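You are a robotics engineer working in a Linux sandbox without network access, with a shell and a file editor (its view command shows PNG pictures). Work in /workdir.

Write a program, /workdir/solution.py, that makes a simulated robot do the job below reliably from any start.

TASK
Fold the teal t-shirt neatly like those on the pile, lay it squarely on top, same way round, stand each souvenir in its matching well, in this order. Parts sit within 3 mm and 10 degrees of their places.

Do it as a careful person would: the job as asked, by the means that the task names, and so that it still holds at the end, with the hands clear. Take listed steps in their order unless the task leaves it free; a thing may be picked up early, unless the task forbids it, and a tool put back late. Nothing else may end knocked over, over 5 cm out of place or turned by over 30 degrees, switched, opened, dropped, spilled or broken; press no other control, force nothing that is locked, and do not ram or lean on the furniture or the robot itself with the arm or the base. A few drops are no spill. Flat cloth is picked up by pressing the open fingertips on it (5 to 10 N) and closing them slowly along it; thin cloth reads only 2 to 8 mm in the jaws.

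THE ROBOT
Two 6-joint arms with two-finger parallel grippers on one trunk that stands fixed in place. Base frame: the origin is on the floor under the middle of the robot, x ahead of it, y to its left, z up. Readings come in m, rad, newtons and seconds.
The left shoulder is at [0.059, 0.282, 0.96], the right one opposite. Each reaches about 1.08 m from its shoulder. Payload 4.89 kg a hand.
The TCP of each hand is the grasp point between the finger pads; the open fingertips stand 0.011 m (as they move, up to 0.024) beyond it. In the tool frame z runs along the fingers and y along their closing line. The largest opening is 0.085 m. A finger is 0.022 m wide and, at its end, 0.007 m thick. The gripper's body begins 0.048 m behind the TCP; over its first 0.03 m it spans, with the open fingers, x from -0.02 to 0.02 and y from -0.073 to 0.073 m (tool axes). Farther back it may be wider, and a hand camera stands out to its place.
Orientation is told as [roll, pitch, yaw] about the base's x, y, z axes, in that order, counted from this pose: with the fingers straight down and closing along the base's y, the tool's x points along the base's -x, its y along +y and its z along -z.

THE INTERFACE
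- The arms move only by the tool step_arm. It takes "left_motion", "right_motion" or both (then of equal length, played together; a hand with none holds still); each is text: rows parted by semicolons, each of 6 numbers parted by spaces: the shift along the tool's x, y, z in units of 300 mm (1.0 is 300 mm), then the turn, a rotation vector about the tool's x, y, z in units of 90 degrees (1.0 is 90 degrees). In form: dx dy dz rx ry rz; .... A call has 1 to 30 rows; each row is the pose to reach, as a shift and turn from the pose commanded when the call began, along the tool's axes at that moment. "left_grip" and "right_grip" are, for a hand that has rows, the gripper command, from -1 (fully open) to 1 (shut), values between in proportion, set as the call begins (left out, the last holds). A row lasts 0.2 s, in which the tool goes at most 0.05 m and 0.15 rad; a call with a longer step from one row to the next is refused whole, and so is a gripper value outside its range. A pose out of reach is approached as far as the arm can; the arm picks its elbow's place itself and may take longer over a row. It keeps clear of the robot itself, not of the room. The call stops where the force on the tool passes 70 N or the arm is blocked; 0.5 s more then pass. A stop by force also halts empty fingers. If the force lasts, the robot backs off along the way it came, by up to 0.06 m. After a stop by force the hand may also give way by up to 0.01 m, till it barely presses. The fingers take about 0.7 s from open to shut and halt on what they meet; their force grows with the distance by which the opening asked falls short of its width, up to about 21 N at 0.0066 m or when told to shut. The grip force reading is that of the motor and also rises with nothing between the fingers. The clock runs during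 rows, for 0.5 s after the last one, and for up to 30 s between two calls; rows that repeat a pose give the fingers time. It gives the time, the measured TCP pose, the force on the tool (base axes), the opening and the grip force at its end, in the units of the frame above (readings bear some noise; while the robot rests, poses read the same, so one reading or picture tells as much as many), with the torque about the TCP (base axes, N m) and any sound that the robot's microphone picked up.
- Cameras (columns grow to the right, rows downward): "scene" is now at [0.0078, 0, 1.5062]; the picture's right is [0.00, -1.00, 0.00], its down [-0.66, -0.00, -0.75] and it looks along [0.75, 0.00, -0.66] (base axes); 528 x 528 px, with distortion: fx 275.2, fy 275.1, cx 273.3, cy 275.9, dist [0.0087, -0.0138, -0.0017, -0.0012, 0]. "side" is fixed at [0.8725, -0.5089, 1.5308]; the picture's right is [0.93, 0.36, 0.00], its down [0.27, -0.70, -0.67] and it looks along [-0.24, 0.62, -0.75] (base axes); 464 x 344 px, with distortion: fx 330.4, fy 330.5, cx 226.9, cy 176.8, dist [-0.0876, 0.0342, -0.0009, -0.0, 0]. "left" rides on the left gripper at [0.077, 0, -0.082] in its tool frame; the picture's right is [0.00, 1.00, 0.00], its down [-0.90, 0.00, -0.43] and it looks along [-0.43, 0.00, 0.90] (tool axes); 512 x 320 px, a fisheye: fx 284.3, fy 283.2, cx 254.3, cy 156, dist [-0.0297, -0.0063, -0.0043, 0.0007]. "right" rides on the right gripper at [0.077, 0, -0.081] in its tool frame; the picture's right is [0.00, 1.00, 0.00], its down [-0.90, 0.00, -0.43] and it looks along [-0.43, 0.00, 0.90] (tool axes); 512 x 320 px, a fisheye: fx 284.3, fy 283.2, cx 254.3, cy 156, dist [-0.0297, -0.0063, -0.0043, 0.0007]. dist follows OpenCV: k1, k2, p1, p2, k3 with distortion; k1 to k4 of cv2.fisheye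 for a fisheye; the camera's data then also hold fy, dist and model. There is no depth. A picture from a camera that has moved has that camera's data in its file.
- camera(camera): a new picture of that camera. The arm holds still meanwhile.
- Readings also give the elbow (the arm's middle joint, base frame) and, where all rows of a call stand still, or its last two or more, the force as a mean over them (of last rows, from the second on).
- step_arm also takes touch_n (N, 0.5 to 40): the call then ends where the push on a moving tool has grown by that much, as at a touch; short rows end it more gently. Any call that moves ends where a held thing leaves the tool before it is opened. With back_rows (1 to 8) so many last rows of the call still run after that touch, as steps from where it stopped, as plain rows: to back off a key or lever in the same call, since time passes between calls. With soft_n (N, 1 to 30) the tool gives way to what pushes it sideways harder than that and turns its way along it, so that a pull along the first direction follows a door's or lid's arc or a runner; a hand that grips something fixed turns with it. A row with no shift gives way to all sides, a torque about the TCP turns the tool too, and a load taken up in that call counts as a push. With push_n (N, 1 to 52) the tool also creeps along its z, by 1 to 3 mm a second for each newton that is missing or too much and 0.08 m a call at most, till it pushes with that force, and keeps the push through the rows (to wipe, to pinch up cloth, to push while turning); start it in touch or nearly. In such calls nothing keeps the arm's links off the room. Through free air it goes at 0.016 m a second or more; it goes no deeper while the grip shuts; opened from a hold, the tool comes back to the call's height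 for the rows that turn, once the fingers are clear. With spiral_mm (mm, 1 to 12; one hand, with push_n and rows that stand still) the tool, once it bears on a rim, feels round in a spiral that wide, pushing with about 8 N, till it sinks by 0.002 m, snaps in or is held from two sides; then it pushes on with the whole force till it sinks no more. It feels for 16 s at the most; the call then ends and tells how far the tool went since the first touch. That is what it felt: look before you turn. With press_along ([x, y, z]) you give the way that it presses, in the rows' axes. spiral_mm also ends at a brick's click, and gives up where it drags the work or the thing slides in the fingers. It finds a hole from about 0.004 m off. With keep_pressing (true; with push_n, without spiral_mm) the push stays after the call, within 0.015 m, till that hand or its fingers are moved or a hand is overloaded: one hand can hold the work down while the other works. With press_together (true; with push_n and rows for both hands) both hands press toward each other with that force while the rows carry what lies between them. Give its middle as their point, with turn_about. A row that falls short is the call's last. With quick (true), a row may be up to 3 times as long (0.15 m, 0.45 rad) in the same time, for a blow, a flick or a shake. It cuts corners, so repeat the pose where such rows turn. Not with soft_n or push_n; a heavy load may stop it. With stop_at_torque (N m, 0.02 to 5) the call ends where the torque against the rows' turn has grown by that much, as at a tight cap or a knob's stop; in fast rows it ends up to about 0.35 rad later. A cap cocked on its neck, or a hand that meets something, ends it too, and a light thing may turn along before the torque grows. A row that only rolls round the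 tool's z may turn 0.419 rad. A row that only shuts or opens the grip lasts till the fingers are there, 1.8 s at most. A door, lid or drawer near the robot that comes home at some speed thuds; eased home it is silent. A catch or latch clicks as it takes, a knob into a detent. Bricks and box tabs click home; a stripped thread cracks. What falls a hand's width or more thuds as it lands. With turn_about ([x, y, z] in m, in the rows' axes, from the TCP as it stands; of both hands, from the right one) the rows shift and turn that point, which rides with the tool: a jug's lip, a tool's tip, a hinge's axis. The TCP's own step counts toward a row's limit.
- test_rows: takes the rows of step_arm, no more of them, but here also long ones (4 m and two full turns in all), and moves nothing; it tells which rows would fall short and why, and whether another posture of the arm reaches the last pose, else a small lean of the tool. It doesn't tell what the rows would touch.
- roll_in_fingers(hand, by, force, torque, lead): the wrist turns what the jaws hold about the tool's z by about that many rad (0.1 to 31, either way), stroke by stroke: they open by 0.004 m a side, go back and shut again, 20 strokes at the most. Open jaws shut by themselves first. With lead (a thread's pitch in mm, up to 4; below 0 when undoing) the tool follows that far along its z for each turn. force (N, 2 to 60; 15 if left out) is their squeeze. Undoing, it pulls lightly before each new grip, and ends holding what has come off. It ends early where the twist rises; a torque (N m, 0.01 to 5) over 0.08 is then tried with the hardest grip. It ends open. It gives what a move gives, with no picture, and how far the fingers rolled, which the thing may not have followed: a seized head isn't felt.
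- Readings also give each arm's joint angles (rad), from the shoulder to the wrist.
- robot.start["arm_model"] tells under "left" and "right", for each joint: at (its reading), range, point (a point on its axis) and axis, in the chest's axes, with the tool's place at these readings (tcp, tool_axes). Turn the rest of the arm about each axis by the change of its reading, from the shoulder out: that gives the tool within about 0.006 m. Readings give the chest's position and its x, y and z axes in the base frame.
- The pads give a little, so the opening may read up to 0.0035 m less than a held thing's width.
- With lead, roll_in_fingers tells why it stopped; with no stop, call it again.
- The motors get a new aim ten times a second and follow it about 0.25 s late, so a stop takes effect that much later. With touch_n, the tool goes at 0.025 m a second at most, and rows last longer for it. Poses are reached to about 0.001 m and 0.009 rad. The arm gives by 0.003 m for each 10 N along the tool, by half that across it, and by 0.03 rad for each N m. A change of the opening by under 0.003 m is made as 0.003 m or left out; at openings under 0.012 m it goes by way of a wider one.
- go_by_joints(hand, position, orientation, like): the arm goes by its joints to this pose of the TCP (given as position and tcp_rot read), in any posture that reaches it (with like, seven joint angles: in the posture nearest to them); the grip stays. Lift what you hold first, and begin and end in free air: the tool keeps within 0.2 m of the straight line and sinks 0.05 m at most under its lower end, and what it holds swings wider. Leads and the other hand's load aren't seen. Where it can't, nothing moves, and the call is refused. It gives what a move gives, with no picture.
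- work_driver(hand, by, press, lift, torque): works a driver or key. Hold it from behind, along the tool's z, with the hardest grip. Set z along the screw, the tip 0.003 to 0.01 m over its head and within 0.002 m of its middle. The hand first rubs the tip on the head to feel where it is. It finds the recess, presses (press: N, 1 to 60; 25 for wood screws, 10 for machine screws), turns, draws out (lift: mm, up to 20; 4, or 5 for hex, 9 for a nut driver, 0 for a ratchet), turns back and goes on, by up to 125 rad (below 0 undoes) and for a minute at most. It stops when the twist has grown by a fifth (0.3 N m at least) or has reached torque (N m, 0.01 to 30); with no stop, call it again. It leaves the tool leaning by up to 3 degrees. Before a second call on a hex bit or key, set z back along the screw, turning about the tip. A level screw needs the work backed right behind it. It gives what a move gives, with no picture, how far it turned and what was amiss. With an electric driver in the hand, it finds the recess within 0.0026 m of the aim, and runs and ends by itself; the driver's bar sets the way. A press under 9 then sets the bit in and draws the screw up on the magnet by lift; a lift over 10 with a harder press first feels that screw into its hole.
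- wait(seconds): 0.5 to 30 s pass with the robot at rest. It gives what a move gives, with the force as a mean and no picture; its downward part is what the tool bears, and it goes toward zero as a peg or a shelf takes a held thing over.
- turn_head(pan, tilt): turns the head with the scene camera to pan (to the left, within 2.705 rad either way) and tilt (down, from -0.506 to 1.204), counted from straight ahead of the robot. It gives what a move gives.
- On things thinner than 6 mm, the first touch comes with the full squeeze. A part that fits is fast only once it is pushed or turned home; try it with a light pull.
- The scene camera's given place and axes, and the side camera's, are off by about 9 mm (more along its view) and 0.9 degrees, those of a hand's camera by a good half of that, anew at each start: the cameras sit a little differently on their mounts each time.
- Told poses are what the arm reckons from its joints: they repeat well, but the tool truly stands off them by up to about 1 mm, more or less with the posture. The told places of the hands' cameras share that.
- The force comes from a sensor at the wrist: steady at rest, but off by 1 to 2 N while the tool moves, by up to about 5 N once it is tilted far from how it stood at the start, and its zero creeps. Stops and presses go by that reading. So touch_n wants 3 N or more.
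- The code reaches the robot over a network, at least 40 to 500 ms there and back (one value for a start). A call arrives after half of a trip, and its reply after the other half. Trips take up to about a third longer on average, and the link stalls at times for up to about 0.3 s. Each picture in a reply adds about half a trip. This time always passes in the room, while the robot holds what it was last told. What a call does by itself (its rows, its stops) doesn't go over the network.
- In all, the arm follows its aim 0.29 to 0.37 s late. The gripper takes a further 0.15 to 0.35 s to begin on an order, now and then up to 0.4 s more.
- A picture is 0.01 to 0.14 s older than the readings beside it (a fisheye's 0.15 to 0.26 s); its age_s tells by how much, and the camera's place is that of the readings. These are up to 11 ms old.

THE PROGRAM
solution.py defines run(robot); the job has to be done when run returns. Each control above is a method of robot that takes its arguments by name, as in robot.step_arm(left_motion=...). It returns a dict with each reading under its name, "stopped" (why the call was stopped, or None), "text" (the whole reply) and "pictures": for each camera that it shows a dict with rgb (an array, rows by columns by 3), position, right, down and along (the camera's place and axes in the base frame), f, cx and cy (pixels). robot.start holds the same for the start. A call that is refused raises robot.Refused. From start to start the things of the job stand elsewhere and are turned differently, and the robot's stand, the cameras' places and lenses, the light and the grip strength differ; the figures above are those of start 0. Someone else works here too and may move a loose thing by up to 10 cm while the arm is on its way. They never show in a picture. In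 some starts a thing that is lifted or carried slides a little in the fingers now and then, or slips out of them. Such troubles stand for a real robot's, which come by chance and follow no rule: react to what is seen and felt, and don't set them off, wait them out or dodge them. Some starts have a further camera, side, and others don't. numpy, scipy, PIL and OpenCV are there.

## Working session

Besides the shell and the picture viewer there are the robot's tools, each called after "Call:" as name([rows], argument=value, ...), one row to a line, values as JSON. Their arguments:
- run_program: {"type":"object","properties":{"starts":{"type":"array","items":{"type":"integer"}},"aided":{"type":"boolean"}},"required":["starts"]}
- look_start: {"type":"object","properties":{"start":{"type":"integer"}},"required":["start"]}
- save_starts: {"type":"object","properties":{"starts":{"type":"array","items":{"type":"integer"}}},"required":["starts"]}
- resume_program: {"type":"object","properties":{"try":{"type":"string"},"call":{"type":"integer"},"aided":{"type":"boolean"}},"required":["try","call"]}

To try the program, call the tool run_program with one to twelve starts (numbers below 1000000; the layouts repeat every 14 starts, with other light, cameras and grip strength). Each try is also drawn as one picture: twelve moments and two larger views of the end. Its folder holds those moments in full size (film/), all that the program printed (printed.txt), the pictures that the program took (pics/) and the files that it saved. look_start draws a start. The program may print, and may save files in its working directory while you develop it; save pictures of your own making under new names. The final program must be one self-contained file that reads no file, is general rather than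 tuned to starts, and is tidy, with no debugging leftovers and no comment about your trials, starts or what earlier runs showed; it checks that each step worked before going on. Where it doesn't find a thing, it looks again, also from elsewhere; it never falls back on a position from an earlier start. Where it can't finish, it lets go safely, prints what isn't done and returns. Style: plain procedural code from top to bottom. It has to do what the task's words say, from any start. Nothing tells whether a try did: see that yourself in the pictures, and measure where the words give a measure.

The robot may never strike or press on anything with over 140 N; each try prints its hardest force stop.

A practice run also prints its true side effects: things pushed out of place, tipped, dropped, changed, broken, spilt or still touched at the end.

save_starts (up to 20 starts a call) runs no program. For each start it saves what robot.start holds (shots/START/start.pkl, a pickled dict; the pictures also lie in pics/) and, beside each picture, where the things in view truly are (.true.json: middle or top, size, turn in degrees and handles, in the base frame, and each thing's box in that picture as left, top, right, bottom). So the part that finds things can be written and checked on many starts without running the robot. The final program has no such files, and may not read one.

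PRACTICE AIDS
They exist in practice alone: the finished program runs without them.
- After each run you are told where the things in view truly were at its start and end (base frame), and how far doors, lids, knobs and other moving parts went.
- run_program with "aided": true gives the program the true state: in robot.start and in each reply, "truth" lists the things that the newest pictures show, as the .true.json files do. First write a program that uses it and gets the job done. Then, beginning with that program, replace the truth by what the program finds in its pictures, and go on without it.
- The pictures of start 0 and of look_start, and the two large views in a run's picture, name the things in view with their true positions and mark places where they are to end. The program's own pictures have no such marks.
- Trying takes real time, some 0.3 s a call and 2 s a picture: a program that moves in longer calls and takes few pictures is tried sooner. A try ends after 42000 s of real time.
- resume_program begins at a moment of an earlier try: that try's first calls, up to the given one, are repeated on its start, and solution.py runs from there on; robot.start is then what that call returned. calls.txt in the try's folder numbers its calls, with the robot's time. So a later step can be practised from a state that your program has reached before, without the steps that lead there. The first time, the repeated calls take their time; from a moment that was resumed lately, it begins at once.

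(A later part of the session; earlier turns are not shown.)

```bash
cd /workdir && wc -l src/*.py dev/*.py && cat src/a_base.py src/b_vision.py
```

```text
   228 src/a_base.py
   175 src/b_vision.py
   219 src/c_things.py
   403 src/d_carry.py
   106 src/e_pile.py
   223 src/f_cloth.py
   144 src/g_fold.py
    49 src/z_dev.py
    97 dev/clear0.py
    81 dev/cloth0.py
    86 dev/exp1.py
    78 dev/exp2.py
    19 dev/exp3.py
    26 dev/fake.py
    67 dev/fake2.py
    14 dev/first.py
    35 dev/fold0.py
   169 dev/lib.py
    47 dev/load.py
     9 dev/looks.py
    49 dev/main_cloth.py
    41 dev/main_rigid.py
    13 dev/multi.py
    24 dev/onpile.py
    20 dev/show.py
    25 dev/t1.py
     6 dev/t10.py
    21 dev/t11.py
    14 dev/t12.py
    24 dev/t13.py
    26 dev/t14.py
    28 dev/t15.py
    11 dev/t16.py
    20 dev/t17.py
    27 dev/t18.py
     6 dev/t19.py
    17 dev/t2.py
    12 dev/t20.py
    13 dev/t21.py
    25 dev/t22.py
    15 dev/t23.py
     9 dev/t24.py
     6 dev/t25.py
     7 dev/t3.py
    13 dev/t4.py
    34 dev/t5.py
    15 dev/t6.py
    10 dev/t7.py
    11 dev/t8.py
    18 dev/t9.py
    19 dev/top.py
  2854 total
"""Fold the teal t-shirt, lay it on the pile and stand the souvenirs in their wells.

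The middle of the table is cleared first. The shirt is opened out by its corners, laid face down
and folded with both hands. The pile is slid within reach of both hands for the packet, then pile
and stand go back where they were and the souvenirs are set into their wells.
"""
from itertools import product

import cv2
import numpy as np
from scipy.ndimage import binary_fill_holes
from scipy.spatial.transform import Rotation

HANDS = ('left', 'right')
OTHER = {'left': 'right', 'right': 'left'}
SIDE = {'left': 1, 'right': -1}
AHEAD, LEFT, UP = np.eye(3)
FINGERS_DOWN = np.diag([-1.0, 1.0, -1.0])
WIDE = 0.085
TABLE = 0.74

state = {}


class Setback(Exception):
    """A step did not work out."""


# ---------------------------------------------------------------- geometry

def vec(*values):
    return np.array(values, float)


def unit(v):
    return np.asarray(v, float) / max(np.linalg.norm(v), 1e-12)


def dist(a, b):
    """Distance as seen from above."""
    return float(np.hypot(a[0] - b[0], a[1] - b[1]))


def level(p, z):
    return vec(p[0], p[1], z)


def heading(angle):
    return vec(np.cos(angle), np.sin(angle), 0)


def bearing(v):
    return float(np.arctan2(v[1], v[0]))


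def wrap(angle, period=2 * np.pi):
    return (angle + period / 2) % period - period / 2


def spin(rotvec):
    return Rotation.from_rotvec(np.asarray(rotvec, float)).as_matrix()


def angle_between(a, b):
    return Rotation.from_matrix(a.T @ b).magnitude()


def down(yaw=0.0, tilt=0.0, roll=0.0):
    """Tool axes with the fingers down, tilted toward the heading `yaw` and closing across it."""
    return Rotation.from_euler('xyz', [roll, -tilt, yaw]).as_matrix() @ FINGERS_DOWN


def blend(a, b, share):
    turn = Rotation.from_matrix(a[1].T @ b[1]).as_rotvec()
    return a[0] + (b[0] - a[0]) * share, a[1] @ spin(turn * share)


def tip_depth(opening):
    """How far the fingertips stand beyond the TCP."""
    return np.sqrt(0.0572 ** 2 - (opening / 2 - 0.0054) ** 2) - 0.0328


def tips_at(point, axes, opening=0.0):
    """The tool pose that puts the fingertips at a point."""
    return np.asarray(point, float) - axes[:, 2] * tip_depth(opening), axes


# ---------------------------------------------------------------- reach

def arm_base(hand):
    return vec(0.06, 0.42 * SIDE[hand], 0.96)


def outward(hand, p):
    return bearing(np.asarray(p) - arm_base(hand))


def posture(hand, p, axes):
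    """Stretch of the two long links, the three wrist angles and the height of the forearm's end, with the elbow up."""
    s, z = -SIDE[hand], axes[:, 2]
    wrist = np.asarray(p) - 0.242 * z - arm_base(hand)
    swing = bearing(wrist) - np.arcsin(np.clip(s * 0.134 / np.hypot(wrist[0], wrist[1]), -1, 1))
    u, v = heading(swing), heading(swing + np.pi / 2)
    link = unit(np.cross(z, v))
    x, y = (wrist - 0.1 * link) @ u, wrist[2] - 0.1 * link[2]
    stretch = np.hypot(x, y)
    elbow = np.arccos(np.clip((stretch ** 2 - 0.425 ** 2 - 0.392 ** 2) / (2 * 0.425 * 0.392), -1, 1))
    shoulder = np.arctan2(x, y) - np.arctan2(0.392 * np.sin(elbow), 0.425 + 0.392 * np.cos(elbow))
    pitch = shoulder + elbow + np.arctan2(link[2], link @ u)
    roll = s * np.arctan2(np.cross(link, -axes[:, 0]) @ z, link @ -axes[:, 0])
    return stretch, pitch, np.arccos(np.clip(s * z @ v, -1, 1)), roll, y + arm_base(hand)[2]


def reachable(hand, p, axes, limit=0.806):
    stretch, pitch, bend, roll, forearm = posture(hand, p, axes)
    joints_allow = -1.05 < pitch < 4.65 and 0.3 < bend < 2.84 and abs(roll) < 2.95
    return 0.2 < stretch < limit and joints_allow and forearm > TABLE + 0.11


def raised(hand, pose, z):
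    """The pose lifted toward the height z as far as the arm reaches."""
    for height in np.arange(z, pose[0][2], -0.01):
        if posture(hand, level(pose[0], height), pose[1])[0] < 0.809:
            return level(pose[0], height), pose[1]
    return pose


def least_tilt(hand, tip, yaw, rise=0.04):
    """The least tilt toward the heading `yaw` with which the fingertips reach a place, or None."""
    for tilt in np.arange(0, 0.8, 0.04):
        if reachable(hand, *tips_at(tip + UP * rise, down(yaw, tilt))):
            return tilt
    return None


# ---------------------------------------------------------------- motion

def call(control, **arguments):
    reply = getattr(state['robot'], control)(**arguments)
    if 'left_position' in reply:
        state['reading'] = reply
    return reply


def measured(hand):
    roll, pitch, yaw = state['reading'][hand + '_tcp_rot']
    return np.array(state['reading'][hand + '_position']), down(yaw, -pitch, roll)


def opening(hand):
    return state['reading'][hand + '_grip_width']


def force(hand):
    return np.array(state['reading'][hand + '_force'])


def aim(hand):
    """The pose that the hand was last sent to."""
    return state['aim'][hand]


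def play(paths, grips=None, **options):
    """One call of step_arm through the given poses. Tells whether it ran to its end."""
    for hand, path in paths.items():
        origin, axes = aim(hand)
        rows = [np.r_[axes.T @ (p - origin) / 0.3, Rotation.from_matrix(axes.T @ r).as_rotvec() / (np.pi / 2)]
                for p, r in path]
        options[hand + '_motion'] = ';'.join(' '.join('%.5f' % value for value in row) for row in rows)
        if grips and hand in grips:
            options[hand + '_grip'] = float(np.clip(1 - 2 * grips[hand] / WIDE, -1, 1))
    reply = call('step_arm', **options)
    done = not reply['stopped'] and 'out of reach' not in reply['text']
    for hand, path in paths.items():
        kept = done and 'push_n' not in options and np.linalg.norm(measured(hand)[0] - path[-1][0]) < 0.02
        state['aim'][hand] = path[-1] if kept else measured(hand)
    check_reply(reply, paths, done)  #D
    return done


def move(ways, speed=0.2, turn=0.7, grips=None, settle=0, **options):
    """Move hands together through poses (hand -> pose or list of poses), in m/s and rad/s."""
    ways = {hand: way if isinstance(way, list) else [way] for hand, way in ways.items()}
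    paths = {hand: [aim(hand)] for hand in ways}
    for goals in zip(*ways.values()):
        legs = [(paths[hand][-1], goal) for hand, goal in zip(ways, goals)]
        seconds = max(max(np.linalg.norm(b[0] - a[0]) / speed, angle_between(a[1], b[1]) / turn) for a, b in legs)
        rows = int(np.ceil(seconds / 0.2 - 1e-4))
        for hand, (a, b) in zip(ways, legs):
            paths[hand] += [blend(a, b, (k + 1) / rows) for k in range(rows)]
    paths = {hand: (path[1:] or path) + path[-1:] * settle for hand, path in paths.items()}
    if speed > 0.24 or turn > 0.74:
        options['quick'] = True
    for first in range(0, len(next(iter(paths.values()))), 30):
        if not play({hand: path[first:first + 30] for hand, path in paths.items()}, grips, **options):
            return False
        grips = None
    return True


def grip(grips, rows=3):
    return play({hand: [aim(hand)] * rows for hand in grips}, grips)


def travel(goals, height=0.86, grips=None, speed=0.35, settle=0):
    """Take hands to poses by going up, across and down, never rolling a wrist through its stop."""
    ways = {}
    for hand, goal in goals.items():
        start, end = raised(hand, aim(hand), height), raised(hand, goal, height)
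        middle = blend(start, end, 0.5)
        rolls = [posture(hand, *blend(start, end, s))[3] for s in np.linspace(0, 1, 12)]
        if np.abs(np.diff(rolls)).max() > 2.0:
            middle = middle[0], middle[1] @ spin(UP * np.pi)
        ways[hand] = [start, within_reach(hand, middle), end, goal]
    return move(ways, speed, 1.3, grips, settle)


def within_reach(hand, pose):
    """The pose drawn back toward the arm's base until the arm reaches it."""
    p, axes = pose
    while posture(hand, p, axes)[0] > 0.81 and dist(p, arm_base(hand)) > 0.5:
        p = p - heading(outward(hand, p)) * 0.01
    return p, axes


def rest_pose(hand):
    return vec(0.55, 0.42 * SIDE[hand], 1.03), down()


# ---------------------------------------------------------------- cameras

def photo(camera):
    """A new picture, with a hand camera's place corrected and the colours prepared."""
    picture = dict(call('camera', camera=camera)['pictures'][camera])
    keep(camera, picture)  #D
    return prepared(camera, picture, measured(camera) if camera in HANDS else None)


def prepared(camera, picture, tool):
    picture['axes'] = np.c_[picture['right'], picture['down'], picture['along']]
    picture['tool'] = tool
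    if camera in state['mount']:
        picture = remounted(picture, state['mount'][camera])
    logs = np.log(cv2.GaussianBlur(picture['rgb'].astype(np.float32), (0, 0), 0.8) + 6)
    red, blue, light = logs[..., 0] - logs[..., 1], logs[..., 2] - logs[..., 1], logs[..., 1]
    table = (blue < -0.3) & (blue > -0.85) & (red > -0.05) & (red < 0.3) & (light > 4.2)
    if table.sum() > 3000 or camera not in state['table_colour']:
        state['table_colour'][camera] = [np.median(channel[table]) for channel in (red, blue, light)]
    picture['red'], picture['blue'], picture['light'] = (
        channel - base for channel, base in zip((red, blue, light), state['table_colour'][camera]))
    return picture


def remounted(picture, error):
    """The picture's data with the camera shifted and turned on its hand."""
    tool = picture['tool'][1]
    return dict(picture, position=picture['position'] + tool @ error[:3], axes=spin(tool @ error[3:]) @ picture['axes'])


def project(picture, points):
    """Pixels of points."""
    x, y, z = np.moveaxis((np.asarray(points, float) - picture['position']) @ picture['axes'], -1, 0)
    k = picture['dist']
    if picture['model'] == 'fisheye':
        r = np.maximum(np.hypot(x, y), 1e-9)
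        t = np.minimum(np.arctan2(r, z), 1.5)
        scale = t * np.polyval([k[3], k[2], k[1], k[0], 1], t * t) / r
        u, v = x * scale, y * scale
    else:
        x, y = x / np.maximum(z, 1e-3), y / np.maximum(z, 1e-3)
        r2 = np.minimum(x * x + y * y, 3.0)
        scale = np.polyval([k[4], k[1], k[0], 1], r2)
        u = x * scale + 2 * k[2] * x * y + k[3] * (r2 + 2 * x * x)
        v = y * scale + k[2] * (r2 + 2 * y * y) + 2 * k[3] * x * y
    return np.stack([picture['f'] * u + picture['cx'], picture['fy'] * v + picture['cy']], -1)


def rays(picture, pixels):
    """Directions of view of pixels."""
    pixels = np.asarray(pixels, float).reshape(-1, 2)
    flat = (pixels - [picture['cx'], picture['cy']]) / [picture['f'], picture['fy']]
    k = np.asarray(picture['dist'], float)
    if picture['model'] == 'fisheye':
        t = r = np.maximum(np.linalg.norm(flat, axis=1), 1e-9)
        for _ in range(8):
            t = r / np.polyval([k[3], k[2], k[1], k[0], 1], t * t)
        local = np.c_[flat * (np.sin(t) / r)[:, None], np.cos(t)]
    else:
        local = np.c_[cv2.undistortPoints(flat[:, None], np.eye(3), k)[:, 0], np.ones(len(flat))]
        local /= np.linalg.norm(local, axis=1)[:, None]
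    return local @ picture['axes'].T


def on_level(picture, pixels, z):
    """Where the pixels' rays meet the level plane at the height z."""
    d = rays(picture, pixels)
    return picture['position'] + d * ((z - picture['position'][2]) / np.minimum(d[:, 2], -1e-3))[:, None]


def sample(image, pixels, outside=0.0):
    """Image values at an array of pixel places."""
    flat = pixels.reshape(-1, pixels.shape[-2], 2).astype(np.float32)
    values = cv2.remap(image.astype(np.float32), flat, None, cv2.INTER_LINEAR, borderValue=outside)
    return values.reshape(pixels.shape[:-1])


def blobs(mask, least):
    """The connected patches of a mask, largest first."""
    count, labels, stats, _ = cv2.connectedComponentsWithStats(mask.astype(np.uint8), connectivity=4)
    order = sorted(range(1, count), key=lambda i: -stats[i, 4])
    return [labels == i for i in order if stats[i, 4] >= least]


def morph(mask, operation, size):
    kernel = cv2.getStructuringElement(cv2.MORPH_ELLIPSE, (size, size))
    return cv2.morphologyEx(mask.astype(np.uint8), operation, kernel) > 0


def at_border(mask):
    return mask[[0, -1]].any() or mask[:, [0, -1]].any()


def pixels_of(mask):
    return np.argwhere(mask)[:, ::-1].astype(float)


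def solve(misses, start, guess, spread, tolerance, rounds=4):
    """Robust least squares: parameters near `guess` (by `spread`) that make the misses small."""
    values = np.array(start, float)
    for _ in range(rounds):
        miss = misses(values)
        slopes = np.stack([(misses(values + step) - miss) * 100 for step in np.diag(spread) / 100], axis=1)
        weighted = slopes.T / (1 + (miss / tolerance) ** 2)
        values -= spread * np.linalg.solve(weighted @ slopes + np.eye(len(values)),
                                           weighted @ miss + (values - guess) / spread)
    return values


def normals_of(points, onward):
    """Unit normals in the picture, to the left of the way from `points` to `onward`."""
    along = (onward - points) / np.linalg.norm(onward - points, axis=1)[:, None]
    return along[:, ::-1] * [1, -1]


def edge_fit(image, outline, start, guess, spread, reaches, least):
    """Move an outline onto the image's edges.

    outline(values) gives pixels on the edges and pixels a little onward, with the light side to the left.
    Returns the values and, for each point of the outline, whether it lies on an edge.
    """
    values = start
    for reach in reaches:
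        points, onward = outline(values)
        normals = normals_of(points, onward)
        steps = np.arange(-reach - 1, reach + 1.01, 0.25)
        profile = sample(image, points[:, None] + normals[:, None] * steps[:, None], np.nan)
        slope, steps = np.nan_to_num(profile[:, 8:] - profile[:, :-8]), steps[4:-4]
        weight = np.maximum(slope - 0.6 * slope.max(axis=1, keepdims=True), 0)
        weight *= np.abs(steps - steps[slope.argmax(axis=1), None]) < 2.5
        edges = points + normals * (weight @ steps / np.maximum(weight.sum(axis=1), 1e-9))[:, None]
        seen = slope.max(axis=1) > least

        def misses(trial):
            return ((outline(trial)[0] - edges) * normals).sum(axis=1) * seen

        values = solve(misses, values, guess, spread, 0.4 * reach)
    return values, seen & (np.abs(misses(values)) < 1.2)


def finger_edges(gap):
    """Points on the fingertips' outline as the hand camera sees it, and points a little onward, in tool axes."""
    tip, x0, x1, points, onward = tip_depth(gap) + 0.0012, 0.0081, -0.0119, [], []
    for s in (-1, 1):
        inner, outer = s * (gap / 2 + 0.0003), s * (gap / 2 + 0.008)
        edges = [((x1, inner, tip - 0.028), (x1, inner, tip - 0.005), 8),
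                 ((x1 + 0.003, inner, tip), (x0 - 0.003, inner, tip), 8),
                 ((x0, inner + s * 0.0015, tip), (x0, outer - s * 0.0015, tip), 12),
                 ((x0, outer, tip - 0.002), (x0, outer, tip - 0.008), 4)]
        for a, b, count in edges:
            points.append(np.linspace(a, b, count))
            onward.append(points[-1] + s * unit(np.subtract(b, a)) * 0.001)
    return np.vstack(points), np.vstack(onward)


def mount_error(picture, gap):
    """How the hand camera sits off its told place, from where it sees its own fingertips."""
    p, axes = picture['tool']
    points, onward = (p + local @ axes.T for local in finger_edges(gap))
    image = cv2.GaussianBlur(picture['rgb'][..., 0].astype(np.float32), (0, 0), 0.6)

    def outline(error):
        moved = remounted(picture, error)
        return project(moved, points), project(moved, onward)

    guess, spread = np.zeros(6), vec(0.004, 0.004, 0.004, 0.004, 0.004, 0.004)
    told, side = outline(guess)[0], 2 * normals_of(*outline(guess))
    shifts = np.mgrid[-40:41, -32:33].reshape(2, -1).T[:, None]
    contrast = np.minimum(sample(image, told + side + shifts) - sample(image, told - side + shifts), 70)
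    best = contrast.reshape(len(shifts), 2, -1).sum(axis=2).argmax(axis=0)
    found = told + np.repeat(shifts[best, 0], len(told) // 2, axis=0)
    start = solve(lambda error: (outline(error)[0] - found).ravel() / 4, guess, guess, spread, 50)
    return edge_fit(image, outline, start, guess, spread, (5, 3, 2), 15)
```

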